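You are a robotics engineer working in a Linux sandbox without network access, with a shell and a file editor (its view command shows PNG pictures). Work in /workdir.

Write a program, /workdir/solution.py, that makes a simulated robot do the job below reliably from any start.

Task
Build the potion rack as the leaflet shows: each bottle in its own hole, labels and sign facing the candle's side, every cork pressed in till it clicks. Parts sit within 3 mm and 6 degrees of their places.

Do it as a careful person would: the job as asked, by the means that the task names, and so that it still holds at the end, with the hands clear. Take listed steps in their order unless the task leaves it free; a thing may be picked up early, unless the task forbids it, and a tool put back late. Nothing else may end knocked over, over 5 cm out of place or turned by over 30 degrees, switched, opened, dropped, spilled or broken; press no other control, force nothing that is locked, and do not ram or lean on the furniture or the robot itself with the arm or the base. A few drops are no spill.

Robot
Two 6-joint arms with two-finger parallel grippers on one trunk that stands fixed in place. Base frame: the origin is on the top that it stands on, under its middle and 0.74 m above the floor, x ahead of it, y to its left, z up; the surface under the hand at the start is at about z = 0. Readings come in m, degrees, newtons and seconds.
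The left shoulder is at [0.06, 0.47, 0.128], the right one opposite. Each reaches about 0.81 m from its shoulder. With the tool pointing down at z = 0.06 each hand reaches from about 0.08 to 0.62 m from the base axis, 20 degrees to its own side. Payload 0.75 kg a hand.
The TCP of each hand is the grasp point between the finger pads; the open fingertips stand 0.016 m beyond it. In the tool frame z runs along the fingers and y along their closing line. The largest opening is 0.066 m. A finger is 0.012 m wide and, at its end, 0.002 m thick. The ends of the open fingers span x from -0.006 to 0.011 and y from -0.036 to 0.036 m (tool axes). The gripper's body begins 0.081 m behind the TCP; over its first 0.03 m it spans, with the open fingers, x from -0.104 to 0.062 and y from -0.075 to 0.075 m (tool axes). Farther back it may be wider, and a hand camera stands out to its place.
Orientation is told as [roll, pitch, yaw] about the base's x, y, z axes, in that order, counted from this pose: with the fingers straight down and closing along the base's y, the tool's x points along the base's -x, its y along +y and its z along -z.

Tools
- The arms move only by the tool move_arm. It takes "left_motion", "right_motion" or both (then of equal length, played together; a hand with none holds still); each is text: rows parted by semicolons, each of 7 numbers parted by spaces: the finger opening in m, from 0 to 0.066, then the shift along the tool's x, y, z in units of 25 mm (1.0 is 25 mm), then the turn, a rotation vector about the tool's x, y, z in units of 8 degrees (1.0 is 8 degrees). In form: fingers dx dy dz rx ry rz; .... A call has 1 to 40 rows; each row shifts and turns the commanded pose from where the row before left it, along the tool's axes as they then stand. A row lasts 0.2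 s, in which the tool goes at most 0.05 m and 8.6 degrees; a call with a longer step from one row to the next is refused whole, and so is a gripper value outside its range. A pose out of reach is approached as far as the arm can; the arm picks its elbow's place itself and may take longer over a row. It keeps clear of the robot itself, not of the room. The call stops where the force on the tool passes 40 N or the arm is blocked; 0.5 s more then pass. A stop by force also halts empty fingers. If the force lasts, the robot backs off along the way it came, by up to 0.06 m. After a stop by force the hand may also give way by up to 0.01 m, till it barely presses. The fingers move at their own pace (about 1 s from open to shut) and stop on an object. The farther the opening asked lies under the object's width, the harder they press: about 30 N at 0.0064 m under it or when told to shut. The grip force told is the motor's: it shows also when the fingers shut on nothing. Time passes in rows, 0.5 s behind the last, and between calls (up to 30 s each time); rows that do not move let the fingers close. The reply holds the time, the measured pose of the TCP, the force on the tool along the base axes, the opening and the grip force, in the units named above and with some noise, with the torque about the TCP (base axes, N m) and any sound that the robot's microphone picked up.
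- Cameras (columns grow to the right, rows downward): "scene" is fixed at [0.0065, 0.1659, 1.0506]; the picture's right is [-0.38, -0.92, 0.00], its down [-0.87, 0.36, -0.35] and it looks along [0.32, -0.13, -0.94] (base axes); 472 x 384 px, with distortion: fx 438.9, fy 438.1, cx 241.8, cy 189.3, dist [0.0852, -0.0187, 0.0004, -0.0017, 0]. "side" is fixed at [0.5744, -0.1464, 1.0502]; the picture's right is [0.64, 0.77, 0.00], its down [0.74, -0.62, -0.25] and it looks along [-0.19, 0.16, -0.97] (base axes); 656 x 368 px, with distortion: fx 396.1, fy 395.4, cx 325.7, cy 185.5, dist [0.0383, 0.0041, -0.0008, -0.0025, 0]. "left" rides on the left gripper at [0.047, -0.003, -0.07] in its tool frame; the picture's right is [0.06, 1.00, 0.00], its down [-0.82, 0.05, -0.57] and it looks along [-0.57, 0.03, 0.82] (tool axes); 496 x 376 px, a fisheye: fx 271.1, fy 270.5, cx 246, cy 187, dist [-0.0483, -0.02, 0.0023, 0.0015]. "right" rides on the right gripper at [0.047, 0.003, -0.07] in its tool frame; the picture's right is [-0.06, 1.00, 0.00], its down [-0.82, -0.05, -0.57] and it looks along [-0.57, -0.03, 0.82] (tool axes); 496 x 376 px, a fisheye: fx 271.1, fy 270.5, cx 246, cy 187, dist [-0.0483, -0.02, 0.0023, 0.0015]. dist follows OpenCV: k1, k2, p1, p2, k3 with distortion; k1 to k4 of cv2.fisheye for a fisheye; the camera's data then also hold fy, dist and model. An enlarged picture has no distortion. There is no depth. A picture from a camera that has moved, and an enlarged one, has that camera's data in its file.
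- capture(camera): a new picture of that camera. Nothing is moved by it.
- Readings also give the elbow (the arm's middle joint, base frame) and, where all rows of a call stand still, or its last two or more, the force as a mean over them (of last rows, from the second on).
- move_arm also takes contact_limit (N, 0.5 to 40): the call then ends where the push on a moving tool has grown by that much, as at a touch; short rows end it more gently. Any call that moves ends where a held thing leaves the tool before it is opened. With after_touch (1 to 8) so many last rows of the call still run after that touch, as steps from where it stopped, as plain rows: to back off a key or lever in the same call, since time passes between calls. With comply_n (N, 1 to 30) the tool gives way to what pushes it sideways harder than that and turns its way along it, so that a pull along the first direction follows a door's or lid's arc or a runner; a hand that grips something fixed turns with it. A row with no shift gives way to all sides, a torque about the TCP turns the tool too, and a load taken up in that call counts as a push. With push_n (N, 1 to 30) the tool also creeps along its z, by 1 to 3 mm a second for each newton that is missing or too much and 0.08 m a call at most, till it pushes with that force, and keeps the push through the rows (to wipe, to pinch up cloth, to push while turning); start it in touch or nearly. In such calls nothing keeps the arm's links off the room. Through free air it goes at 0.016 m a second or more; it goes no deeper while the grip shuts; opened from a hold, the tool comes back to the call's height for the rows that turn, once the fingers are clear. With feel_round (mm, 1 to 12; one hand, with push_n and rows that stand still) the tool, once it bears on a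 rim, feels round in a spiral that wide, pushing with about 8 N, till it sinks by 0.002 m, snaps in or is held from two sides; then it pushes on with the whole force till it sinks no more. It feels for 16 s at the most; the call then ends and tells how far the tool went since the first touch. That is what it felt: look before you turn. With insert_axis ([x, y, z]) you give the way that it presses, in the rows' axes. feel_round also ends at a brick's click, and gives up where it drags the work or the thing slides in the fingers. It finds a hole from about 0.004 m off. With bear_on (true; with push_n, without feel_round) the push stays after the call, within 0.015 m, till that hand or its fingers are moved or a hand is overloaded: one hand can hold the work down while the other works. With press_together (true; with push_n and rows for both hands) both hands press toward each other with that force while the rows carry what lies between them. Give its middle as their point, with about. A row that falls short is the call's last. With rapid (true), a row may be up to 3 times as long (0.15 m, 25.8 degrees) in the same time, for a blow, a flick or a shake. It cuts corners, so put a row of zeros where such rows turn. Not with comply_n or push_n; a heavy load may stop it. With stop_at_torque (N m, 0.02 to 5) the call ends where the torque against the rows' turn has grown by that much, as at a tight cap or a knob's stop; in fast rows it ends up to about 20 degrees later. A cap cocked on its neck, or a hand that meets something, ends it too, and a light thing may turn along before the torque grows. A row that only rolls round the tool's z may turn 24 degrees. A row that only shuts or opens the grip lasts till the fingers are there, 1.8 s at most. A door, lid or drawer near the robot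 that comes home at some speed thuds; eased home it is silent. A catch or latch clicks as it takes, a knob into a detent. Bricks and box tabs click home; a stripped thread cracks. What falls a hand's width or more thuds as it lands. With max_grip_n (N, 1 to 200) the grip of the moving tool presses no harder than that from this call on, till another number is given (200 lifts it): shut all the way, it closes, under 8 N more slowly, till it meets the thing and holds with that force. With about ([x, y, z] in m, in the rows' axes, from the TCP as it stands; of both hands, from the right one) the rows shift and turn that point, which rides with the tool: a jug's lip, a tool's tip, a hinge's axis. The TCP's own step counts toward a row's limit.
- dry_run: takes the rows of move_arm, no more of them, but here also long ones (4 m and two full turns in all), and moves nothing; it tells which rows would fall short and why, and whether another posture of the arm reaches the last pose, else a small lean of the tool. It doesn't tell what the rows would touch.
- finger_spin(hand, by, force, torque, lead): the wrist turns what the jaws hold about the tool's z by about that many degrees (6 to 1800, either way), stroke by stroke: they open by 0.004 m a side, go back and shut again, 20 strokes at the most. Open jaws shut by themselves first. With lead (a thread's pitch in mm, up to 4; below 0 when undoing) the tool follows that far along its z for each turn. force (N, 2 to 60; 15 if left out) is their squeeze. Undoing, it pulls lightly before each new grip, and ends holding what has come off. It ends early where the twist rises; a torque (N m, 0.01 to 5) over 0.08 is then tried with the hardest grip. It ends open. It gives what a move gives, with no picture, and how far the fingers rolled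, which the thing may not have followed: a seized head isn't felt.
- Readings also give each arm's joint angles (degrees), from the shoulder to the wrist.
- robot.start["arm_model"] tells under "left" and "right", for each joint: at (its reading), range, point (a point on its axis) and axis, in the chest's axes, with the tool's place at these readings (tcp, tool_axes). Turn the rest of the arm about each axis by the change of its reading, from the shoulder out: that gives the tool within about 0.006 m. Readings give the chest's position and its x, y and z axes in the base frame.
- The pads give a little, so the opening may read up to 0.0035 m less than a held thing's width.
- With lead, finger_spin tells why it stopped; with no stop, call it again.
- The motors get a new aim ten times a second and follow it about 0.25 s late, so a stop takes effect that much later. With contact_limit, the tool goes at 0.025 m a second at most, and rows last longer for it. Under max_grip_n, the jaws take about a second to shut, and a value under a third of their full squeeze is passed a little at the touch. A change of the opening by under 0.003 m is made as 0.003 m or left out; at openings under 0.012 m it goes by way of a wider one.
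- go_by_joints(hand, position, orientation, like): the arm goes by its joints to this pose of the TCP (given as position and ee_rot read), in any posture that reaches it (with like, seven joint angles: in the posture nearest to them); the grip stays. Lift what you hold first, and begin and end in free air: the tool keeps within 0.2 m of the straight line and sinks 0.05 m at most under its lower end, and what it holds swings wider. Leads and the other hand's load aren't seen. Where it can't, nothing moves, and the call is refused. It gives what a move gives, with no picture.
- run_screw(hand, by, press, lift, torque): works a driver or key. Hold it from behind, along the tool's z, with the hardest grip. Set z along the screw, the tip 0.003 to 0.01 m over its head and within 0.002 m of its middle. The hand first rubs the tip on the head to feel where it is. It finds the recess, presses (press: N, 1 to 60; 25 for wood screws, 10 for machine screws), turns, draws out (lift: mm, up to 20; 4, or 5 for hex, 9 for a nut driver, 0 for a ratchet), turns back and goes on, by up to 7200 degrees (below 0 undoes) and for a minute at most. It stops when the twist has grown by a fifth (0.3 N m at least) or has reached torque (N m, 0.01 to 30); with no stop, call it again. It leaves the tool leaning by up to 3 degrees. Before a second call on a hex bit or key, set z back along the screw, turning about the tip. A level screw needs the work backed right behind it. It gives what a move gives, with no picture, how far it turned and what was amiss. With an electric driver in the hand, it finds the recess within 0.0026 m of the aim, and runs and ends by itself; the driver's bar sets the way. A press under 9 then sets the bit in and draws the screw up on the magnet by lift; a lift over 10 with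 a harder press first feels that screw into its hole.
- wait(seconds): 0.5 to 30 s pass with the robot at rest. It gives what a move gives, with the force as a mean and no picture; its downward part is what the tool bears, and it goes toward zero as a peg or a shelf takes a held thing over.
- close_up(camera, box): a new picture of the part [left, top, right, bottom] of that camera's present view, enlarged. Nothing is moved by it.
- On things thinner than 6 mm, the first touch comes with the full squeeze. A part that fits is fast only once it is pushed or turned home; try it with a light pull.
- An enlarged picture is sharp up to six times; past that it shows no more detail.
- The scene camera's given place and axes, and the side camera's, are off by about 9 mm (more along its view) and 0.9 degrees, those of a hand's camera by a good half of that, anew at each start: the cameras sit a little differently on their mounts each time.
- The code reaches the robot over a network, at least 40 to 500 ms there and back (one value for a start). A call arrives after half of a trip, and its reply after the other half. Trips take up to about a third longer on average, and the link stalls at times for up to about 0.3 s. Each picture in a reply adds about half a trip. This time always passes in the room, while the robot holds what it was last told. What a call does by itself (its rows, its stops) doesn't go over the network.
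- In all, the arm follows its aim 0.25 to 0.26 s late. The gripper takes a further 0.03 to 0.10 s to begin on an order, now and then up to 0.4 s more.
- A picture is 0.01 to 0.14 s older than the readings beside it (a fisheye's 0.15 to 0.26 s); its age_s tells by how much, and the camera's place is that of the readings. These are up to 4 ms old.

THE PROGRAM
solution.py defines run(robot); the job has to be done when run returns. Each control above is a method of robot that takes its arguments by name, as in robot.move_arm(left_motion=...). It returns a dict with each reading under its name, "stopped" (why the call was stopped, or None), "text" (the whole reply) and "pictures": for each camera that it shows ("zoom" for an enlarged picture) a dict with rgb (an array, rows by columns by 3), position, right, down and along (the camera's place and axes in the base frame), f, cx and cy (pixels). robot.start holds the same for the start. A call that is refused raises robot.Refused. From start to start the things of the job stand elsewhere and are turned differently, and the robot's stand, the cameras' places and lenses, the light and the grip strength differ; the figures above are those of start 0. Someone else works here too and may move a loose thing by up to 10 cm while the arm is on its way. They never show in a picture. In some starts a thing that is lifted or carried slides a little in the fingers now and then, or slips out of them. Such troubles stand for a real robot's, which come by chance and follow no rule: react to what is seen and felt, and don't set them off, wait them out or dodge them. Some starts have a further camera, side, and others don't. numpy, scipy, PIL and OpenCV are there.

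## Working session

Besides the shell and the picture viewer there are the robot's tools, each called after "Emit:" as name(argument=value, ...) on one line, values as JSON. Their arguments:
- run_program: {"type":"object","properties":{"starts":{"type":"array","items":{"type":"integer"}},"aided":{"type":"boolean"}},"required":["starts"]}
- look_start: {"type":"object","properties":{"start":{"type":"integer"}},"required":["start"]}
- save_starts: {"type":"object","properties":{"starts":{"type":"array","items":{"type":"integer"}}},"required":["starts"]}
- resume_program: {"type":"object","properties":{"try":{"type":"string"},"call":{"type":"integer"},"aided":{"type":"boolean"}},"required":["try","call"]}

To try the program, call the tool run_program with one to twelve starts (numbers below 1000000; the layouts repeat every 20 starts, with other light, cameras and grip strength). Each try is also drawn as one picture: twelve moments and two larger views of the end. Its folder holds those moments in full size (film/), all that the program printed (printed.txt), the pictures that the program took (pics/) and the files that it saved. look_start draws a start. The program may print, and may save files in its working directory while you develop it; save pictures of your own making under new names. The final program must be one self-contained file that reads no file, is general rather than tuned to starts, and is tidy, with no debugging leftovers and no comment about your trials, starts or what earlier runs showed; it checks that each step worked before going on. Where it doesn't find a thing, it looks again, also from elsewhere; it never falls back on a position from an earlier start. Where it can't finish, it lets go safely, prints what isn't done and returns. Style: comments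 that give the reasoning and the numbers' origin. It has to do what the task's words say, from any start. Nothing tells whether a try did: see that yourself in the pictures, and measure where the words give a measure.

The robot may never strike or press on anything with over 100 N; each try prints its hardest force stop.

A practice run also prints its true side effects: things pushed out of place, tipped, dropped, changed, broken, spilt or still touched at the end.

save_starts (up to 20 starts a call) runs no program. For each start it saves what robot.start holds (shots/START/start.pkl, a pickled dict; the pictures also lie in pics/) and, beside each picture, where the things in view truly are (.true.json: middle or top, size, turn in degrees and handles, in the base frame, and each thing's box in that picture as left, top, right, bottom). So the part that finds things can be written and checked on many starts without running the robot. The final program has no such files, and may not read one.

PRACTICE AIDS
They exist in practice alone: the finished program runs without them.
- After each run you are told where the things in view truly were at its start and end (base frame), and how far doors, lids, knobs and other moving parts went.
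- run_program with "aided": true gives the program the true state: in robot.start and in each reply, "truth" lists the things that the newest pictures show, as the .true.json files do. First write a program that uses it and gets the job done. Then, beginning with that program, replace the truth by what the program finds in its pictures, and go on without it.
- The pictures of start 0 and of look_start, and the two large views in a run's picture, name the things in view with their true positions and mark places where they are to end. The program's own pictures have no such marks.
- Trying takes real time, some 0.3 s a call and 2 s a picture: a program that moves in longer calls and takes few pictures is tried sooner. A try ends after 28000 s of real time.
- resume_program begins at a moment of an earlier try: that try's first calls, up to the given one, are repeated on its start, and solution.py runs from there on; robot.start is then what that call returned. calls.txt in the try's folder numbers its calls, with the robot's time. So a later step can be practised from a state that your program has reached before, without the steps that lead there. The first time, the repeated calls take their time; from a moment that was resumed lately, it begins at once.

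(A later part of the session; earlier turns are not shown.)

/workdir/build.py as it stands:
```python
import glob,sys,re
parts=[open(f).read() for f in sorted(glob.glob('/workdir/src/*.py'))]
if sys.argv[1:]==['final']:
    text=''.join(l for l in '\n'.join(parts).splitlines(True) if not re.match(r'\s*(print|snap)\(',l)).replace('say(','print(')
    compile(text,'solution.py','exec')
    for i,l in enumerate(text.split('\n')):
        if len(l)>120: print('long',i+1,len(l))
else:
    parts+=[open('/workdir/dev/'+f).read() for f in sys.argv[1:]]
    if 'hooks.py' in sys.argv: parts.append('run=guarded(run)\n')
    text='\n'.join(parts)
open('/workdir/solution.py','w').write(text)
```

View /workdir/pics/m.png

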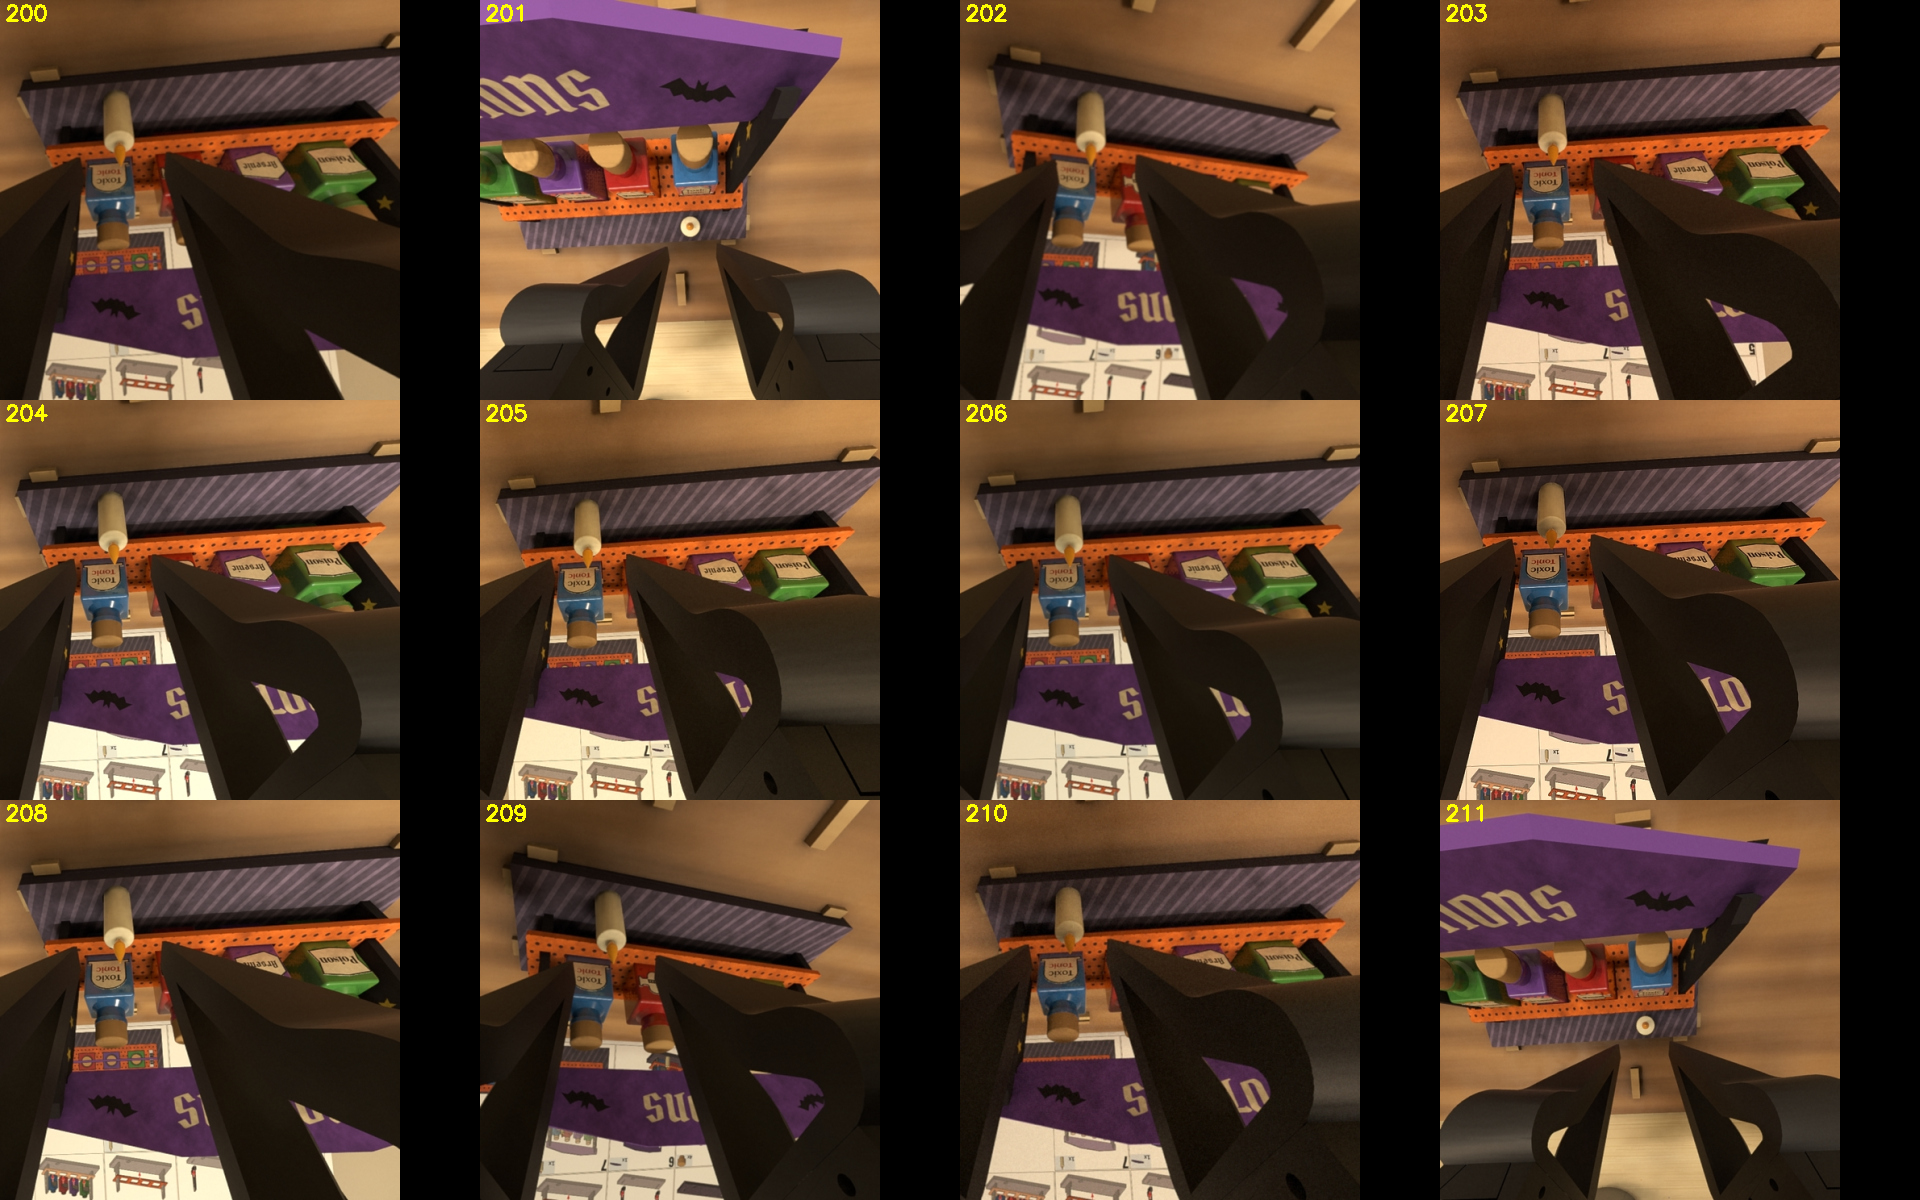

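Emit:
run_program(starts=[212,213,214,215,216,217,218,219,220,221,222,223], aided=false)

```text
start 212: the program ran to its end; ended at 1734 s after 1048 calls; force stops 0; side effects: none; picture: runs/093_start212/film.png
truly, at the start (base frame, m): rack end middle [0.41, 0.225, 0.069], turned -90.0 degrees; rack end middle [0.41, -0.355, 0.069], turned -90.0 degrees; holed shelf middle [0.187, -0.065, 0.018], turned -90.0 degrees; potion bottle middle [0.223, 0.308, 0.015], turned -36.0 degrees; potion bottle middle [0.208, -0.28, 0.041], turned -76.0 degrees; potion bottle middle [0.299, 0.322, 0.016], turned -102.0 degrees; potion bottle middle [0.166, -0.379, 0.041], turned 172.0 degrees; potions sign middle [0.42, -0.065, 0.027], turned -90.0 degrees; resin candle middle [0.357, -0.247, 0.038], turned -117.0 degrees; cork stopper middle [0.404, 0.2, 0.018], turned -92.0 degrees; cork stopper middle [0.345, -0.307, 0.018], turned -164.0 degrees; cork stopper middle [0.304, 0.094, 0.018], turned -103.0 degrees; cork stopper middle [0.171, -0.228, 0.018], turned 27.0 degrees; cotton napkin middle [0.304, -0.538, 0.023], its own corners [[0.31, -0.548, 0.001], [0.264, -0.635, 0.001], [0.329, -0.564, 0.001], [0.351, -0.416, 0.001]], 21% lying open; potion rack plinth middle [0.285, -0.065, 0.015], turned -90.0 degrees; potion project board middle [0.305, -0.065, 0.008], turned -90.0 degrees
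truly, at the end (base frame, m): rack end middle [0.296, 0.032, 0.074], turned -90.0 degrees; rack end middle [0.296, -0.162, 0.074], turned -90.0 degrees; holed shelf middle [0.296, -0.066, 0.041], turned -90.0 degrees; potion bottle middle [0.296, 0.004, 0.054], turned -90.0 degrees; potion bottle middle [0.296, -0.043, 0.054], turned -90.0 degrees; potion bottle middle [0.296, -0.089, 0.054], turned -90.0 degrees; potion bottle middle [0.297, -0.135, 0.054], turned -90.0 degrees; potions sign middle [0.296, -0.065, 0.132], turned -90.0 degrees; resin candle middle [0.256, -0.127, 0.042], turned 92.0 degrees; cork stopper middle [0.296, 0.004, 0.089], turned 89.0 degrees; cork stopper middle [0.297, -0.135, 0.089], turned 165.0 degrees; cork stopper middle [0.296, -0.043, 0.089], turned -164.0 degrees; cork stopper middle [0.296, -0.089, 0.089], turned -92.0 degrees; purple t-shirt middle [0.283, 0.43, 0.031], its own corners (two of the hem, then the upper outer ends) [[0.204, 0.425, 0.001], [0.276, 0.433, 0.001], [0.332, 0.332, 0.001], [0.228, 0.506, 0.001]], the middle of its top edge [0.367, 0.407, 0.005], 20% lying open; cotton napkin middle [0.304, -0.538, 0.023], its own corners [[0.31, -0.548, 0.001], [0.264, -0.635, 0.001], [0.329, -0.564, 0.001], [0.351, -0.416, 0.001]], 21% lying open; potion rack plinth middle [0.285, -0.065, 0.015], turned -90.0 degrees

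start 213: the program ran to its end; ended at 1435 s after 997 calls; force stops 0; side effects: none; picture: runs/093_start213/film.png
truly, at the start (base frame, m): rack end middle [0.46, 0.275, 0.069], turned -90.0 degrees; rack end middle [0.46, -0.305, 0.069], turned -90.0 degrees; holed shelf middle [0.237, -0.015, 0.018], turned -90.0 degrees; potion bottle middle [0.3, 0.202, 0.041], turned -4.0 degrees; potion bottle middle [0.43, -0.162, 0.041], turned 129.0 degrees; potion bottle middle [0.416, 0.24, 0.041], turned -155.0 degrees; potion bottle middle [0.568, -0.319, 0.033], turned -71.0 degrees; potions sign middle [0.47, -0.015, 0.027], turned -90.0 degrees; resin candle middle [0.25, -0.304, 0.038], turned -148.0 degrees; cork stopper middle [0.151, 0.057, 0.01], turned 133.0 degrees; cork stopper middle [0.454, -0.334, 0.018], turned 39.0 degrees; cork stopper middle [0.242, 0.257, 0.018], turned -78.0 degrees; cork stopper middle [0.547, -0.26, 0.01], turned -18.0 degrees; potion rack plinth middle [0.335, -0.015, 0.015], turned -90.0 degrees; potion project board middle [0.355, -0.015, 0.008], turned -90.0 degrees; potion leaflet middle [0.616, -0.015, 0.133], turned -90.0 degrees
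truly, at the end (base frame, m): rack end middle [0.346, 0.082, 0.074], turned -90.0 degrees; rack end middle [0.347, -0.112, 0.074], turned -90.0 degrees; holed shelf middle [0.346, -0.016, 0.041], turned -90.0 degrees; potion bottle middle [0.346, 0.054, 0.054], turned -90.0 degrees; potion bottle middle [0.346, 0.008, 0.054], turned -90.0 degrees; potion bottle middle [0.346, -0.039, 0.054], turned -90.0 degrees; potion bottle middle [0.347, -0.084, 0.054], turned -90.0 degrees; potions sign middle [0.347, -0.015, 0.132], turned -90.0 degrees; resin candle middle [0.306, -0.077, 0.042], turned 108.0 degrees; cork stopper middle [0.346, 0.008, 0.089], turned -122.0 degrees; cork stopper middle [0.347, -0.084, 0.089], turned -159.0 degrees; cork stopper middle [0.346, 0.054, 0.089], turned -48.0 degrees; cork stopper middle [0.346, -0.039, 0.089], turned -17.0 degrees; purple t-shirt middle [0.333, 0.479, 0.032], its own corners (two of the hem, then the upper outer ends) [[0.254, 0.475, 0.001], [0.326, 0.483, 0.001], [0.382, 0.381, 0.001], [0.278, 0.556, 0.001]], the middle of its top edge [0.417, 0.457, 0.005], 20% lying open; cotton napkin middle [0.354, -0.488, 0.023], its own corners [[0.36, -0.498, 0.001], [0.314, -0.585, 0.001], [0.379, -0.514, 0.001], [0.401, -0.366, 0.001]], 21% lying open; potion rack plinth middle [0.335, -0.015, 0.015], turned -90.0 degrees
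Trying anew: the shelf does not go in

start 214: the program ran to its end; ended at 1743 s after 1214 calls; force stops 0; side effects: none; picture: runs/093_start214/film.png
truly, at the start (base frame, m): rack end middle [0.46, 0.275, 0.069], turned -90.0 degrees; rack end middle [0.46, -0.305, 0.069], turned -90.0 degrees; holed shelf middle [0.237, -0.015, 0.018], turned -90.0 degrees; potion bottle middle [0.361, 0.304, 0.041], turned -26.0 degrees; potion bottle middle [0.42, -0.118, 0.041], turned 35.0 degrees; potion bottle middle [0.369, 0.143, 0.041], turned 178.0 degrees; potion bottle middle [0.147, -0.211, 0.015], turned 29.0 degrees; potions sign middle [0.47, -0.015, 0.027], turned -90.0 degrees; resin candle middle [0.394, -0.325, 0.038], turned 177.0 degrees; cork stopper middle [0.576, 0.248, 0.01], turned -143.0 degrees; cork stopper middle [0.182, -0.25, 0.01], turned -53.0 degrees; cork stopper middle [0.215, 0.128, 0.018], turned -8.0 degrees; cork stopper middle [0.134, -0.34, 0.01], turned 38.0 degrees; potion rack plinth middle [0.335, -0.015, 0.015], turned -90.0 degrees; potion project board middle [0.355, -0.015, 0.008], turned -90.0 degrees; purple t-shirt middle [0.333, 0.479, 0.032], its own corners (two of the hem, then the upper outer ends) [[0.254, 0.475, 0.001], [0.326, 0.483, 0.001], [0.382, 0.381, 0.001], [0.278, 0.556, 0.001]], the middle of its top edge [0.417, 0.457, 0.005], 20% lying open
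truly, at the end (base frame, m): rack end middle [0.347, 0.083, 0.074], turned -90.0 degrees; rack end middle [0.347, -0.111, 0.074], turned -90.0 degrees; holed shelf middle [0.347, -0.014, 0.041], turned -90.0 degrees; potion bottle middle [0.346, 0.055, 0.054], turned -90.0 degrees; potion bottle middle [0.346, 0.009, 0.054], turned -90.0 degrees; potion bottle middle [0.346, -0.037, 0.054], turned -90.0 degrees; potion bottle middle [0.347, -0.083, 0.054], turned -90.0 degrees; potions sign middle [0.347, -0.015, 0.132], turned -90.0 degrees; resin candle middle [0.306, -0.076, 0.042], turned 158.0 degrees; cork stopper middle [0.346, 0.055, 0.089], turned 174.0 degrees; cork stopper middle [0.346, -0.037, 0.089], turned 167.0 degrees; cork stopper middle [0.346, 0.009, 0.089], turned -132.0 degrees; cork stopper middle [0.347, -0.083, 0.089], turned -125.0 degrees; purple t-shirt middle [0.333, 0.479, 0.032], its own corners (two of the hem, then the upper outer ends) [[0.254, 0.475, 0.001], [0.326, 0.483, 0.001], [0.382, 0.381, 0.001], [0.278, 0.556, 0.001]], the middle of its top edge [0.417, 0.457, 0.005], 20% lying open; cotton napkin middle [0.354, -0.488, 0.023], its own corners [[0.36, -0.498, 0.001], [0.314, -0.584, 0.001], [0.379, -0.514, 0.001], [0.401, -0.366, 0.001]], 21% lying open; potion rack plinth middle [0.335, -0.014, 0.015], turned -90.0 degrees
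Trying anew: stopped in row 5 (right hand): the held thing left the tool; the commanded pose is now the measured one
Trying anew: the cork of the red bottle is not where it was
Trying anew: the fingers missed the sign
Trying anew: the fingers missed the sign
Trying anew: the fingers missed the sign
Trying anew: the fingers missed the sign

start 215: the program ran to its end; ended at 1422 s after 1005 calls; force stops 0; side effects: none; picture: runs/093_start215/film.png
truly, at the start (base frame, m): rack end middle [0.46, 0.275, 0.069], turned -90.0 degrees; rack end middle [0.46, -0.305, 0.069], turned -90.0 degrees; holed shelf middle [0.237, -0.015, 0.018], turned -90.0 degrees; potion bottle middle [0.315, 0.364, 0.015], turned -121.0 degrees; potion bottle middle [0.512, -0.384, 0.033], turned -69.0 degrees; potion bottle middle [0.133, 0.084, 0.033], turned -101.0 degrees; potion bottle middle [0.106, -0.095, 0.033], turned -147.0 degrees; potions sign middle [0.47, -0.015, 0.027], turned -90.0 degrees; resin candle middle [0.423, -0.104, 0.038], turned 68.0 degrees; cork stopper middle [0.23, 0.168, 0.018], turned 65.0 degrees; cork stopper middle [0.377, -0.337, 0.018], turned -44.0 degrees; cork stopper middle [0.303, 0.137, 0.018], turned 6.0 degrees; cork stopper middle [0.214, -0.231, 0.018], turned 150.0 degrees; potion rack plinth middle [0.335, -0.015, 0.015], turned -90.0 degrees; potion project board middle [0.355, -0.015, 0.008], turned -90.0 degrees; potion leaflet middle [0.616, -0.015, 0.133], turned -90.0 degrees
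truly, at the end (base frame, m): rack end middle [0.347, 0.081, 0.074], turned -90.0 degrees; rack end middle [0.347, -0.113, 0.074], turned -90.0 degrees; holed shelf middle [0.347, -0.016, 0.041], turned -90.0 degrees; potion bottle middle [0.347, 0.053, 0.054], turned -90.0 degrees; potion bottle middle [0.346, 0.007, 0.054], turned -91.0 degrees; potion bottle middle [0.346, -0.039, 0.054], turned -90.0 degrees; potion bottle middle [0.347, -0.085, 0.054], turned -90.0 degrees; potions sign middle [0.347, -0.015, 0.132], turned -90.0 degrees; resin candle middle [0.306, -0.077, 0.042], turned -52.0 degrees; cork stopper middle [0.347, 0.053, 0.089], turned -129.0 degrees; cork stopper middle [0.347, -0.085, 0.089], turned 107.0 degrees; cork stopper middle [0.346, 0.007, 0.089], turned -18.0 degrees; cork stopper middle [0.346, -0.039, 0.089], turned 45.0 degrees; purple t-shirt middle [0.333, 0.481, 0.031], its own corners (two of the hem, then the upper outer ends) [[0.254, 0.475, 0.001], [0.326, 0.483, 0.001], [0.382, 0.381, 0.001], [0.278, 0.556, 0.001]], the middle of its top edge [0.417, 0.457, 0.005], 20% lying open; cotton napkin middle [0.354, -0.488, 0.023], its own corners [[0.36, -0.498, 0.001], [0.314, -0.585, 0.001], [0.379, -0.514, 0.001], [0.401, -0.366, 0.001]], 21% lying open; potion rack plinth middle [0.335, -0.015, 0.015], turned -90.0 degrees

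start 216: the program ran to its end; ended at 1895 s after 1123 calls; force stops 1, the hardest at 56 N; side effects: none; picture: runs/093_start216/film.png
truly, at the start (base frame, m): rack end middle [0.46, 0.275, 0.069], turned -90.0 degrees; rack end middle [0.46, -0.305, 0.069], turned -90.0 degrees; holed shelf middle [0.237, -0.015, 0.018], turned -90.0 degrees; potion bottle middle [0.283, 0.253, 0.041], turned 16.0 degrees; potion bottle middle [0.418, -0.256, 0.041], turned -20.0 degrees; potion bottle middle [0.541, 0.271, 0.033], turned 88.0 degrees; potion bottle middle [0.246, -0.391, 0.033], turned -10.0 degrees; potions sign middle [0.47, -0.015, 0.027], turned -90.0 degrees; resin candle middle [0.285, -0.205, 0.038], turned 3.0 degrees; cork stopper middle [0.351, 0.354, 0.01], turned -100.0 degrees; cork stopper middle [0.197, -0.332, 0.018], turned -117.0 degrees; cork stopper middle [0.452, 0.241, 0.018], turned 100.0 degrees; potion rack plinth middle [0.335, -0.015, 0.015], turned -90.0 degrees; potion project board middle [0.355, -0.015, 0.008], turned -90.0 degrees; purple t-shirt middle [0.333, 0.479, 0.032], its own corners (two of the hem, then the upper outer ends) [[0.254, 0.475, 0.001], [0.326, 0.483, 0.001], [0.382, 0.381, 0.001], [0.278, 0.556, 0.001]], the middle of its top edge [0.417, 0.457, 0.005], 20% lying open; potion leaflet middle [0.616, -0.015, 0.133], turned -90.0 degrees
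truly, at the end (base frame, m): rack end middle [0.348, 0.083, 0.074], turned -90.0 degrees; rack end middle [0.348, -0.111, 0.074], turned -90.0 degrees; holed shelf middle [0.347, -0.014, 0.041], turned -90.0 degrees; potion bottle middle [0.347, 0.055, 0.054], turned -90.0 degrees; potion bottle middle [0.347, 0.01, 0.054], turned -90.0 degrees; potion bottle middle [0.347, -0.037, 0.054], turned -90.0 degrees; potion bottle middle [0.347, -0.083, 0.054], turned -90.0 degrees; potions sign middle [0.348, -0.014, 0.132], turned -90.0 degrees; resin candle middle [0.307, -0.076, 0.042], turned -26.0 degrees; cork stopper middle [0.347, 0.055, 0.089], turned 105.0 degrees; cork stopper middle [0.347, -0.037, 0.089], turned 155.0 degrees; cork stopper middle [0.347, 0.01, 0.089], turned 13.0 degrees; cork stopper middle [0.347, -0.083, 0.089], turned -30.0 degrees; purple t-shirt middle [0.333, 0.479, 0.032], its own corners (two of the hem, then the upper outer ends) [[0.254, 0.475, 0.001], [0.326, 0.483, 0.001], [0.382, 0.381, 0.001], [0.278, 0.556, 0.001]], the middle of its top edge [0.417, 0.457, 0.005], 20% lying open; cotton napkin middle [0.354, -0.488, 0.023], its own corners [[0.36, -0.498, 0.001], [0.314, -0.585, 0.001], [0.379, -0.514, 0.001], [0.401, -0.366, 0.001]], 21% lying open; potion rack plinth middle [0.336, -0.014, 0.015], turned -90.0 degrees
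Trying anew: stopped in row 5 (right hand): the held thing left the tool; the commanded pose is now the measured one
Trying anew: the blue bottle has moved

start 217: the program ran to its end; ended at 1523 s after 1164 calls; force stops 0; side effects: none; picture: runs/093_start217/film.png
truly, at the start (base frame, m): rack end middle [0.46, 0.275, 0.069], turned -90.0 degrees; rack end middle [0.46, -0.305, 0.069], turned -90.0 degrees; holed shelf middle [0.237, -0.015, 0.018], turned -90.0 degrees; potion bottle middle [0.392, 0.178, 0.041], turned -47.0 degrees; potion bottle middle [0.083, -0.252, 0.033], turned -112.0 degrees; potion bottle middle [0.395, 0.294, 0.041], turned -101.0 degrees; potion bottle middle [0.379, -0.288, 0.041], turned -111.0 degrees; potions sign middle [0.47, -0.015, 0.027], turned -90.0 degrees; resin candle middle [0.244, -0.319, 0.038], turned -130.0 degrees; cork stopper middle [0.127, 0.104, 0.01], turned 172.0 degrees; cork stopper middle [0.496, -0.259, 0.018], turned 127.0 degrees; cork stopper middle [0.331, 0.297, 0.018], turned 158.0 degrees; cork stopper middle [0.453, -0.273, 0.018], turned 100.0 degrees; potion rack plinth middle [0.335, -0.015, 0.015], turned -90.0 degrees; potion project board middle [0.355, -0.015, 0.008], turned -90.0 degrees; potion leaflet middle [0.616, -0.015, 0.133], turned -90.0 degrees
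truly, at the end (base frame, m): rack end middle [0.346, 0.082, 0.074], turned -90.0 degrees; rack end middle [0.347, -0.112, 0.074], turned -90.0 degrees; holed shelf middle [0.347, -0.016, 0.041], turned -90.0 degrees; potion bottle middle [0.347, 0.054, 0.054], turned -90.0 degrees; potion bottle middle [0.346, 0.008, 0.054], turned -90.0 degrees; potion bottle middle [0.347, -0.039, 0.054], turned -90.0 degrees; potion bottle middle [0.346, -0.085, 0.054], turned -90.0 degrees; potions sign middle [0.347, -0.015, 0.132], turned -90.0 degrees; resin candle middle [0.306, -0.077, 0.042], turned 139.0 degrees; cork stopper middle [0.346, 0.008, 0.089], turned -71.0 degrees; cork stopper middle [0.347, -0.039, 0.089], turned 126.0 degrees; cork stopper middle [0.347, 0.054, 0.089], turned -48.0 degrees; cork stopper middle [0.346, -0.085, 0.089], turned 129.0 degrees; purple t-shirt middle [0.333, 0.479, 0.032], its own corners (two of the hem, then the upper outer ends) [[0.254, 0.475, 0.001], [0.326, 0.483, 0.001], [0.382, 0.381, 0.001], [0.278, 0.556, 0.001]], the middle of its top edge [0.417, 0.457, 0.005], 20% lying open; cotton napkin middle [0.354, -0.488, 0.023], its own corners [[0.36, -0.498, 0.001], [0.314, -0.585, 0.001], [0.379, -0.514, 0.001], [0.401, -0.366, 0.001]], 21% lying open; potion rack plinth middle [0.334, -0.015, 0.015], turned -90.0 degrees
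Trying anew: stopped in row 6 (left hand): the held thing left the tool; the commanded pose is now the measured one

start 218: the program ran to its end; ended at 1316 s after 893 calls; force stops 0; side effects: none; picture: runs/093_start218/film.png
truly, at the start (base frame, m): rack end middle [0.46, 0.275, 0.069], turned -90.0 degrees; rack end middle [0.46, -0.305, 0.069], turned -90.0 degrees; holed shelf middle [0.237, -0.015, 0.018], turned -90.0 degrees; potion bottle middle [0.591, 0.322, 0.033], turned -68.0 degrees; potion bottle middle [0.592, -0.313, 0.033], turned -162.0 degrees; potion bottle middle [0.369, 0.18, 0.041], turned -105.0 degrees; potion bottle middle [0.397, -0.221, 0.041], turned -112.0 degrees; potions sign middle [0.47, -0.015, 0.027], turned -90.0 degrees; resin candle middle [0.217, -0.201, 0.038], turned 0.0 degrees; cork stopper middle [0.474, 0.307, 0.018], turned -16.0 degrees; cork stopper middle [0.327, -0.171, 0.018], turned -13.0 degrees; cork stopper middle [0.407, 0.122, 0.018], turned 28.0 degrees; cork stopper middle [0.46, -0.275, 0.018], turned 113.0 degrees; potion rack plinth middle [0.335, -0.015, 0.015], turned -90.0 degrees; potion project board middle [0.355, -0.015, 0.008], turned -90.0 degrees; potion leaflet middle [0.616, -0.015, 0.133], turned -90.0 degrees
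truly, at the end (base frame, m): rack end middle [0.347, 0.083, 0.074], turned -90.0 degrees; rack end middle [0.347, -0.111, 0.074], turned -90.0 degrees; holed shelf middle [0.348, -0.014, 0.041], turned -90.0 degrees; potion bottle middle [0.347, 0.055, 0.054], turned -90.0 degrees; potion bottle middle [0.348, 0.008, 0.054], turned -90.0 degrees; potion bottle middle [0.347, -0.037, 0.054], turned -90.0 degrees; potion bottle middle [0.348, -0.084, 0.054], turned -90.0 degrees; potions sign middle [0.347, -0.014, 0.132], turned -90.0 degrees; resin candle middle [0.307, -0.076, 0.042], turned -103.0 degrees; cork stopper middle [0.347, 0.055, 0.089], turned -179.0 degrees; cork stopper middle [0.347, -0.037, 0.089], turned -101.0 degrees; cork stopper middle [0.348, 0.008, 0.089], turned 119.0 degrees; cork stopper middle [0.348, -0.084, 0.089], turned 129.0 degrees; purple t-shirt middle [0.333, 0.479, 0.032], its own corners (two of the hem, then the upper outer ends) [[0.254, 0.475, 0.001], [0.326, 0.483, 0.001], [0.382, 0.381, 0.001], [0.278, 0.556, 0.001]], the middle of its top edge [0.417, 0.457, 0.005], 20% lying open; cotton napkin middle [0.354, -0.488, 0.023], its own corners [[0.36, -0.498, 0.001], [0.314, -0.584, 0.001], [0.379, -0.514, 0.001], [0.401, -0.366, 0.001]], 21% lying open; potion rack plinth middle [0.335, -0.014, 0.015], turned -90.0 degrees

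start 219: the program ran to its end; ended at 1733 s after 1392 calls; force stops 0; side effects: none; picture: runs/093_start219/film.png
truly, at the start (base frame, m): rack end middle [0.41, 0.225, 0.069], turned -90.0 degrees; rack end middle [0.41, -0.355, 0.069], turned -90.0 degrees; holed shelf middle [0.187, -0.065, 0.018], turned -90.0 degrees; potion bottle middle [0.391, 0.31, 0.015], turned 128.0 degrees; potion bottle middle [0.293, -0.233, 0.041], turned -109.0 degrees; potion bottle middle [0.351, 0.245, 0.041], turned 12.0 degrees; potion bottle middle [0.264, -0.364, 0.041], turned -38.0 degrees; potions sign middle [0.42, -0.065, 0.027], turned -90.0 degrees; resin candle middle [0.361, -0.439, 0.01], turned -1.0 degrees; cork stopper middle [0.392, 0.174, 0.018], turned -105.0 degrees; cork stopper middle [0.372, -0.313, 0.018], turned 75.0 degrees; cork stopper middle [0.163, 0.121, 0.018], turned -112.0 degrees; cork stopper middle [0.245, -0.228, 0.018], turned 85.0 degrees; potion rack plinth middle [0.285, -0.065, 0.015], turned -90.0 degrees; potion project board middle [0.305, -0.065, 0.008], turned -90.0 degrees; potion leaflet middle [0.566, -0.065, 0.133], turned -90.0 degrees
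truly, at the end (base frame, m): rack end middle [0.296, 0.032, 0.074], turned -90.0 degrees; rack end middle [0.297, -0.162, 0.074], turned -90.0 degrees; holed shelf middle [0.297, -0.065, 0.041], turned -90.0 degrees; potion bottle middle [0.297, 0.004, 0.054], turned -90.0 degrees; potion bottle middle [0.296, -0.042, 0.054], turned -90.0 degrees; potion bottle middle [0.297, -0.088, 0.054], turned -90.0 degrees; potion bottle middle [0.296, -0.134, 0.054], turned -90.0 degrees; potions sign middle [0.297, -0.064, 0.132], turned -90.0 degrees; resin candle middle [0.256, -0.127, 0.042], turned -126.0 degrees; cork stopper middle [0.297, 0.004, 0.089], turned 164.0 degrees; cork stopper middle [0.296, -0.134, 0.089], turned -89.0 degrees; cork stopper middle [0.296, -0.042, 0.089], turned -75.0 degrees; cork stopper middle [0.297, -0.088, 0.089], turned -15.0 degrees; purple t-shirt middle [0.283, 0.43, 0.032], its own corners (two of the hem, then the upper outer ends) [[0.204, 0.425, 0.001], [0.276, 0.433, 0.001], [0.332, 0.331, 0.001], [0.228, 0.506, 0.001]], the middle of its top edge [0.367, 0.407, 0.005], 20% lying open; cotton napkin middle [0.304, -0.538, 0.023], its own corners [[0.31, -0.548, 0.001], [0.265, -0.635, 0.001], [0.329, -0.564, 0.001], [0.352, -0.416, 0.001]], 21% lying open; potion rack plinth middle [0.285, -0.065, 0.015], turned -90.0 degrees
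Trying anew: the green bottle is not held as it should be
Trying anew: the green bottle has moved

start 220: the program ran to its end; ended at 1749 s after 1195 calls; force stops 0; side effects: none; picture: runs/093_start220/film.png
truly, at the start (base frame, m): rack end middle [0.46, 0.275, 0.069], turned -90.0 degrees; rack end middle [0.46, -0.305, 0.069], turned -90.0 degrees; holed shelf middle [0.237, -0.015, 0.018], turned -90.0 degrees; potion bottle middle [0.574, 0.299, 0.033], turned -45.0 degrees; potion bottle middle [0.211, -0.394, 0.033], turned -139.0 degrees; potion bottle middle [0.264, 0.26, 0.041], turned 153.0 degrees; potion bottle middle [0.486, -0.163, 0.041], turned -86.0 degrees; potions sign middle [0.47, -0.015, 0.027], turned -90.0 degrees; resin candle middle [0.563, -0.29, 0.03], turned 23.0 degrees; cork stopper middle [0.171, -0.088, 0.01], turned 13.0 degrees; cork stopper middle [0.219, -0.275, 0.018], turned 14.0 degrees; cork stopper middle [0.374, 0.2, 0.018], turned 121.0 degrees; cork stopper middle [0.305, -0.228, 0.018], turned 58.0 degrees; potion rack plinth middle [0.335, -0.015, 0.015], turned -90.0 degrees; potion project board middle [0.355, -0.015, 0.008], turned -90.0 degrees; potion leaflet middle [0.616, -0.015, 0.133], turned -90.0 degrees
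truly, at the end (base frame, m): rack end middle [0.346, 0.082, 0.074], turned -90.0 degrees; rack end middle [0.347, -0.112, 0.074], turned -90.0 degrees; holed shelf middle [0.347, -0.015, 0.041], turned -90.0 degrees; potion bottle middle [0.347, 0.054, 0.054], turned -90.0 degrees; potion bottle middle [0.347, 0.008, 0.054], turned -90.0 degrees; potion bottle middle [0.348, -0.039, 0.054], turned -90.0 degrees; potion bottle middle [0.348, -0.084, 0.054], turned -90.0 degrees; potions sign middle [0.346, -0.015, 0.132], turned -90.0 degrees; resin candle middle [0.306, -0.077, 0.042], turned 20.0 degrees; cork stopper middle [0.347, 0.008, 0.089], turned -146.0 degrees; cork stopper middle [0.348, -0.084, 0.089], turned -3.0 degrees; cork stopper middle [0.347, 0.054, 0.089], turned 15.0 degrees; cork stopper middle [0.348, -0.039, 0.089], turned -17.0 degrees; purple t-shirt middle [0.333, 0.479, 0.032], its own corners (two of the hem, then the upper outer ends) [[0.254, 0.475, 0.001], [0.326, 0.483, 0.001], [0.382, 0.381, 0.001], [0.278, 0.556, 0.001]], the middle of its top edge [0.417, 0.457, 0.005], 20% lying open; cotton napkin middle [0.354, -0.488, 0.023], its own corners [[0.36, -0.498, 0.001], [0.314, -0.584, 0.001], [0.379, -0.514, 0.001], [0.401, -0.366, 0.001]], 21% lying open; potion rack plinth middle [0.335, -0.015, 0.015], turned -90.0 degrees

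start 221: the program ran to its end; ended at 1664 s after 1044 calls; force stops 0; side effects: none; picture: runs/093_start221/film.png
truly, at the start (base frame, m): rack end middle [0.46, 0.275, 0.069], turned -90.0 degrees; rack end middle [0.46, -0.305, 0.069], turned -90.0 degrees; holed shelf middle [0.237, -0.015, 0.018], turned -90.0 degrees; potion bottle middle [0.599, 0.247, 0.033], turned 117.0 degrees; potion bottle middle [0.357, -0.336, 0.041], turned 55.0 degrees; potion bottle middle [0.471, 0.232, 0.041], turned -99.0 degrees; potion bottle middle [0.109, -0.122, 0.033], turned -124.0 degrees; potions sign middle [0.47, -0.015, 0.027], turned -90.0 degrees; resin candle middle [0.46, -0.378, 0.008], turned -179.0 degrees; cork stopper middle [0.166, -0.018, 0.01], turned -148.0 degrees; cork stopper middle [0.454, -0.268, 0.018], turned -97.0 degrees; cork stopper middle [0.285, 0.156, 0.018], turned -116.0 degrees; cork stopper middle [0.437, -0.094, 0.018], turned 68.0 degrees; potion rack plinth middle [0.335, -0.015, 0.015], turned -90.0 degrees; potion project board middle [0.355, -0.015, 0.008], turned -90.0 degrees; potion leaflet middle [0.616, -0.015, 0.133], turned -90.0 degrees
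truly, at the end (base frame, m): rack end middle [0.346, 0.082, 0.074], turned -90.0 degrees; rack end middle [0.347, -0.112, 0.074], turned -90.0 degrees; holed shelf middle [0.347, -0.015, 0.041], turned -90.0 degrees; potion bottle middle [0.347, 0.053, 0.054], turned -90.0 degrees; potion bottle middle [0.347, 0.008, 0.054], turned -90.0 degrees; potion bottle middle [0.347, -0.039, 0.054], turned -89.0 degrees; potion bottle middle [0.347, -0.084, 0.054], turned -90.0 degrees; potions sign middle [0.347, -0.015, 0.132], turned -90.0 degrees; resin candle middle [0.306, -0.077, 0.042], turned 121.0 degrees; cork stopper middle [0.347, 0.008, 0.089], turned 106.0 degrees; cork stopper middle [0.347, -0.084, 0.089], turned -83.0 degrees; cork stopper middle [0.347, 0.053, 0.089], turned 168.0 degrees; cork stopper middle [0.347, -0.039, 0.089], turned 71.0 degrees; purple t-shirt middle [0.333, 0.479, 0.032], its own corners (two of the hem, then the upper outer ends) [[0.254, 0.475, 0.001], [0.326, 0.483, 0.001], [0.382, 0.381, 0.001], [0.278, 0.556, 0.001]], the middle of its top edge [0.417, 0.457, 0.005], 20% lying open; cotton napkin middle [0.354, -0.488, 0.023], its own corners [[0.36, -0.498, 0.001], [0.314, -0.584, 0.001], [0.379, -0.514, 0.001], [0.401, -0.366, 0.001]], 21% lying open; potion rack plinth middle [0.334, -0.015, 0.015], turned -90.0 degrees

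start 222: the program ran to its end; ended at 1465 s after 965 calls; force stops 0; side effects: none; picture: runs/093_start222/film.png
truly, at the start (base frame, m): rack end middle [0.41, 0.225, 0.069], turned -90.0 degrees; rack end middle [0.41, -0.355, 0.069], turned -90.0 degrees; holed shelf middle [0.187, -0.065, 0.018], turned -90.0 degrees; potion bottle middle [0.545, 0.264, 0.033], turned 115.0 degrees; potion bottle middle [0.277, -0.384, 0.041], turned -90.0 degrees; potion bottle middle [0.407, 0.13, 0.041], turned -55.0 degrees; potion bottle middle [0.092, -0.14, 0.033], turned -40.0 degrees; potions sign middle [0.42, -0.065, 0.027], turned -90.0 degrees; resin candle middle [0.343, -0.345, 0.038], turned -7.0 degrees; cork stopper middle [0.205, 0.262, 0.018], turned -107.0 degrees; cork stopper middle [0.444, -0.321, 0.018], turned 57.0 degrees; cork stopper middle [0.255, 0.087, 0.018], turned 158.0 degrees; cork stopper middle [0.353, -0.188, 0.018], turned -80.0 degrees; potion rack plinth middle [0.285, -0.065, 0.015], turned -90.0 degrees; potion project board middle [0.305, -0.065, 0.008], turned -90.0 degrees; purple t-shirt middle [0.283, 0.429, 0.032], its own corners (two of the hem, then the upper outer ends) [[0.204, 0.425, 0.001], [0.276, 0.433, 0.001], [0.332, 0.331, 0.001], [0.228, 0.506, 0.001]], the middle of its top edge [0.367, 0.407, 0.005], 20% lying open
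truly, at the end (base frame, m): rack end middle [0.296, 0.032, 0.074], turned -90.0 degrees; rack end middle [0.297, -0.162, 0.074], turned -90.0 degrees; holed shelf middle [0.297, -0.066, 0.041], turned -90.0 degrees; potion bottle middle [0.296, 0.003, 0.054], turned -90.0 degrees; potion bottle middle [0.297, -0.043, 0.054], turned -90.0 degrees; potion bottle middle [0.296, -0.089, 0.054], turned -90.0 degrees; potion bottle middle [0.297, -0.135, 0.054], turned -90.0 degrees; potions sign middle [0.297, -0.065, 0.132], turned -90.0 degrees; resin candle middle [0.256, -0.127, 0.042], turned 8.0 degrees; cork stopper middle [0.296, 0.003, 0.089], turned -106.0 degrees; cork stopper middle [0.297, -0.135, 0.089], turned -60.0 degrees; cork stopper middle [0.297, -0.043, 0.089], turned -180.0 degrees; cork stopper middle [0.296, -0.089, 0.089], turned 74.0 degrees; purple t-shirt middle [0.283, 0.429, 0.032], its own corners (two of the hem, then the upper outer ends) [[0.204, 0.425, 0.001], [0.276, 0.433, 0.001], [0.332, 0.331, 0.001], [0.228, 0.506, 0.001]], the middle of its top edge [0.367, 0.407, 0.005], 20% lying open; cotton napkin middle [0.304, -0.538, 0.023], its own corners [[0.31, -0.548, 0.001], [0.264, -0.634, 0.001], [0.329, -0.564, 0.001], [0.351, -0.416, 0.001]], 21% lying open; potion rack plinth middle [0.285, -0.065, 0.015], turned -90.0 degrees

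start 223: the program ran to its end; ended at 1589 s after 1084 calls; force stops 0; side effects: none; picture: runs/093_start223/film.png
truly, at the start (base frame, m): rack end middle [0.46, 0.275, 0.069], turned -90.0 degrees; rack end middle [0.46, -0.305, 0.069], turned -90.0 degrees; holed shelf middle [0.237, -0.015, 0.018], turned -90.0 degrees; potion bottle middle [0.591, 0.251, 0.033], turned 141.0 degrees; potion bottle middle [0.316, -0.231, 0.041], turned -61.0 degrees; potion bottle middle [0.58, 0.322, 0.033], turned 30.0 degrees; potion bottle middle [0.512, -0.405, 0.033], turned -102.0 degrees; potions sign middle [0.47, -0.015, 0.027], turned -90.0 degrees; resin candle middle [0.469, -0.185, 0.038], turned 45.0 degrees; cork stopper middle [0.421, 0.191, 0.018], turned -19.0 degrees; cork stopper middle [0.394, -0.287, 0.018], turned -171.0 degrees; cork stopper middle [0.105, 0.049, 0.01], turned -32.0 degrees; cork stopper middle [0.421, -0.083, 0.018], turned -57.0 degrees; potion rack plinth middle [0.335, -0.015, 0.015], turned -90.0 degrees; potion project board middle [0.355, -0.015, 0.008], turned -90.0 degrees; potion leaflet middle [0.616, -0.015, 0.133], turned -90.0 degrees
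truly, at the end (base frame, m): rack end middle [0.346, 0.082, 0.074], turned -90.0 degrees; rack end middle [0.347, -0.112, 0.074], turned -90.0 degrees; holed shelf middle [0.346, -0.016, 0.041], turned -90.0 degrees; potion bottle middle [0.346, 0.054, 0.054], turned -90.0 degrees; potion bottle middle [0.346, 0.007, 0.054], turned -90.0 degrees; potion bottle middle [0.347, -0.038, 0.054], turned -90.0 degrees; potion bottle middle [0.346, -0.085, 0.054], turned -90.0 degrees; potions sign middle [0.347, -0.015, 0.132], turned -90.0 degrees; resin candle middle [0.306, -0.077, 0.042], turned -2.0 degrees; cork stopper middle [0.346, 0.054, 0.089], turned 19.0 degrees; cork stopper middle [0.346, -0.085, 0.089], turned 70.0 degrees; cork stopper middle [0.346, 0.007, 0.089], turned 104.0 degrees; cork stopper middle [0.347, -0.038, 0.089], turned -113.0 degrees; purple t-shirt middle [0.333, 0.479, 0.032], its own corners (two of the hem, then the upper outer ends) [[0.254, 0.475, 0.001], [0.326, 0.483, 0.001], [0.382, 0.381, 0.001], [0.278, 0.556, 0.001]], the middle of its top edge [0.417, 0.457, 0.005], 20% lying open; cotton napkin middle [0.354, -0.488, 0.023], its own corners [[0.36, -0.498, 0.001], [0.314, -0.585, 0.001], [0.379, -0.514, 0.001], [0.401, -0.366, 0.001]], 21% lying open; potion rack plinth middle [0.334, -0.015, 0.015], turned -90.0 degrees
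```

```bash
cd /workdir; cat runs/093_start216/printed.txt; head -3 runs/093_start216/calls.txt; grep -v -E "move_arm$|wait$|close_up$" runs/093_start216/calls.txt | head -40; cat runs/093_start216/pics/$(ls runs/093_start216/pics | grep json | head -1) | head -30
```

```text
Trying anew: stopped in row 5 (right hand): the held thing left the tool; the commanded pose is now the measured one
Trying anew: the blue bottle has moved
1 0.9 s go_by_joints
2 5.9 s move_arm
3 7.0 s go_by_joints
1 0.9 s go_by_joints
3 7.0 s go_by_joints
603 1109.9 s dry_run
604 1110.3 s dry_run
605 1110.7 s dry_run
606 1111.1 s dry_run
607 1111.5 s dry_run
608 1111.9 s dry_run
609 1112.2 s dry_run
610 1112.6 s dry_run
848 1479.1 s dry_run
{"position": [0.2636, 0.167, 0.3263], "right": [-0.0558, 0.9984, 0.0082], "down": [0.8207, 0.0412, 0.5698], "along": [0.5685, 0.0385, -0.8218], "f": 271.1, "cx": 246.0, "cy": 187.0, "fy": 270.5, "dist": [-0.0483, -0.02, 0.0023, 0.0015], "model": "fisheye", "age_s": 0.238}
```

```bash
cd /workdir && grep -h -B3 -A3 "   missed" runs/090_*/log.txt runs/082_*/log.txt runs/081_*/log.txt | cut -c1-170 | head -120
```

```text
   [572] TRUTH potion bottle [235.0, -16.0, 41.0] 165.0 0
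   pre purple bottle 0.92 0.83 237 [ 0.29 -0.25  0.03  0.5  -0.11  0.69]
   at grasp [ 0.48  0.47 -0.14  1.54  1.5  -7.04][ 0.48  0.47 -0.14  1.54  1.5  -7.04]
   missed 0.046
  FAIL 579 the fingers missed the purple bottle
plan purple bottle 5.65 [('right', [90.0, -10.0], 1.6, 1.0, [347.0, 6.0, 21.0], 0)]
   pre purple bottle 0.88 0.81 210 [-0.07  0.08  0.2  -0.05  0.01 -0.53]
--
   [1086] TRUTH potions sign [347.0, -15.0, 132.0] -90.0 0
   pre candle 0.97 0.83 219 [ 0.02 -0.28  0.    0.14  0.08  0.83]
   at grasp [-0.07 -0.93  0.37  3.4   0.39  6.2 ][-0.07 -0.93  0.37  3.4   0.39  6.2 ]
   missed 0.032
  FAIL 1092 the fingers missed the candle
plan candle 4.27 [('right', [-0.0, -20.0], 0.4, 0.9, [305.0, -78.0, 12.0], 0)]
   pre candle 0.94 0.76 206 [-0.11 -0.14  0.01  0.07  0.01  0.18]
--
   [1027] ['head pan, tilt: [-5.7, 65.6]']
   [1028] ['head pan, tilt: [-5.7, 65.6]']
   at grasp [-0.65  0.74 -0.09 -1.16 -1.03 -8.3 ][-0.65  0.74 -0.09 -1.16 -1.03 -8.3 ]
   missed 0.0199
   [1029] ['head pan, tilt: [-5.7, 65.6]']
   [1030] ['head pan, tilt: [-5.7, 65.6]']
  FAIL 1030 the fingers missed the sign
--
   flip 85 31
   pre purple bottle 0.93 0.85 205 [-0.92  0.59  0.09  0.65  0.63 -0.89]
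   at grasp [ 0.11 -0.3   0.11 -0.83 -0.38  7.15][ 0.11 -0.3   0.11 -0.83 -0.38  7.15]
   missed 0.0455
  FAIL 410 the fingers missed the purple bottle
plan purple bottle inf [('right', [180.0, 105.0], 0.3, 0.2, [242.0, -48.0, 23.0], 90), ('left', [-0.0, -60.0], 0.9, 3.0, [272.0, 165.0, 8.0], 0), ('left', [90.0, 10.0], 0
   flip 75 25
--
   [490] TRUTH potion bottle [234.0, -14.0, 41.0] 74.0 0
   pre purple bottle 0.85 0.75 207 [-0.25 -0.45  0.07  0.63 -0.43  0.55]
   at grasp [-0.19 -0.06 -0.09  0.98 -2.95 -2.44][ 0.49  0.18  0.12  0.97  0.8  -7.26]
   missed 0.046
  FAIL 500 the fingers missed the purple bottle
plan purple bottle 5.86 [('left', [-90.0, 0.0], 0.5, 2.3, [354.0, 8.0, 21.0], 0)]
   pre purple bottle 0.85 0.75 210 [ 0.14  0.04  0.   -0.18  0.26  0.  ]
--
plan purple bottle 4.35 [('right', [90.0, -10.0], 0.2, 1.1, [349.0, 6.0, 21.0], 0)]
   pre purple bottle 0.86 0.76 208 [ 0.19  0.2   0.85 -0.64  0.9   0.34]
   at grasp [-0.55  1.    0.14 -4.95 -0.65 -6.48][-0.55  1.    0.14 -4.95 -0.65 -6.48]
   missed 0.0456
  FAIL 554 the fingers missed the purple bottle
plan purple bottle 6.27 [('right', [90.0, -20.0], 2.2, 1.1, [349.0, 6.0, 21.0], 0)]
   pre purple bottle 0.82 0.77 198 [-0.36 -0.19  0.15  0.53 -0.49 -0.48]
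--
   [1023] TRUTH cork stopper [347.0, -83.0, 89.0] -44.0 0
   pre sign 1.0 0.96 256 [-0.77  0.11  0.01 -0.23  2.39  2.63]
   at grasp [-0.39  0.2  -0.06  1.22 -3.78 -7.06][-0.39  0.2  -0.06  1.22 -3.78 -7.06]
   missed 0.0201
  FAIL 1031 the fingers missed the sign
plan sign 6.68 [('right', [90.0, -30.0], 1.6, 2.0, [349.0, -17.0, 113.0], 0)]
   pre sign 1.0 0.98 287 [-0.2  -0.47 -0.12  0.61 -1.56 -0.74]
```

```bash
cd /workdir && cp solution.py final_093.py && python3 build.py hooks.py
```

```text
(no output)
```

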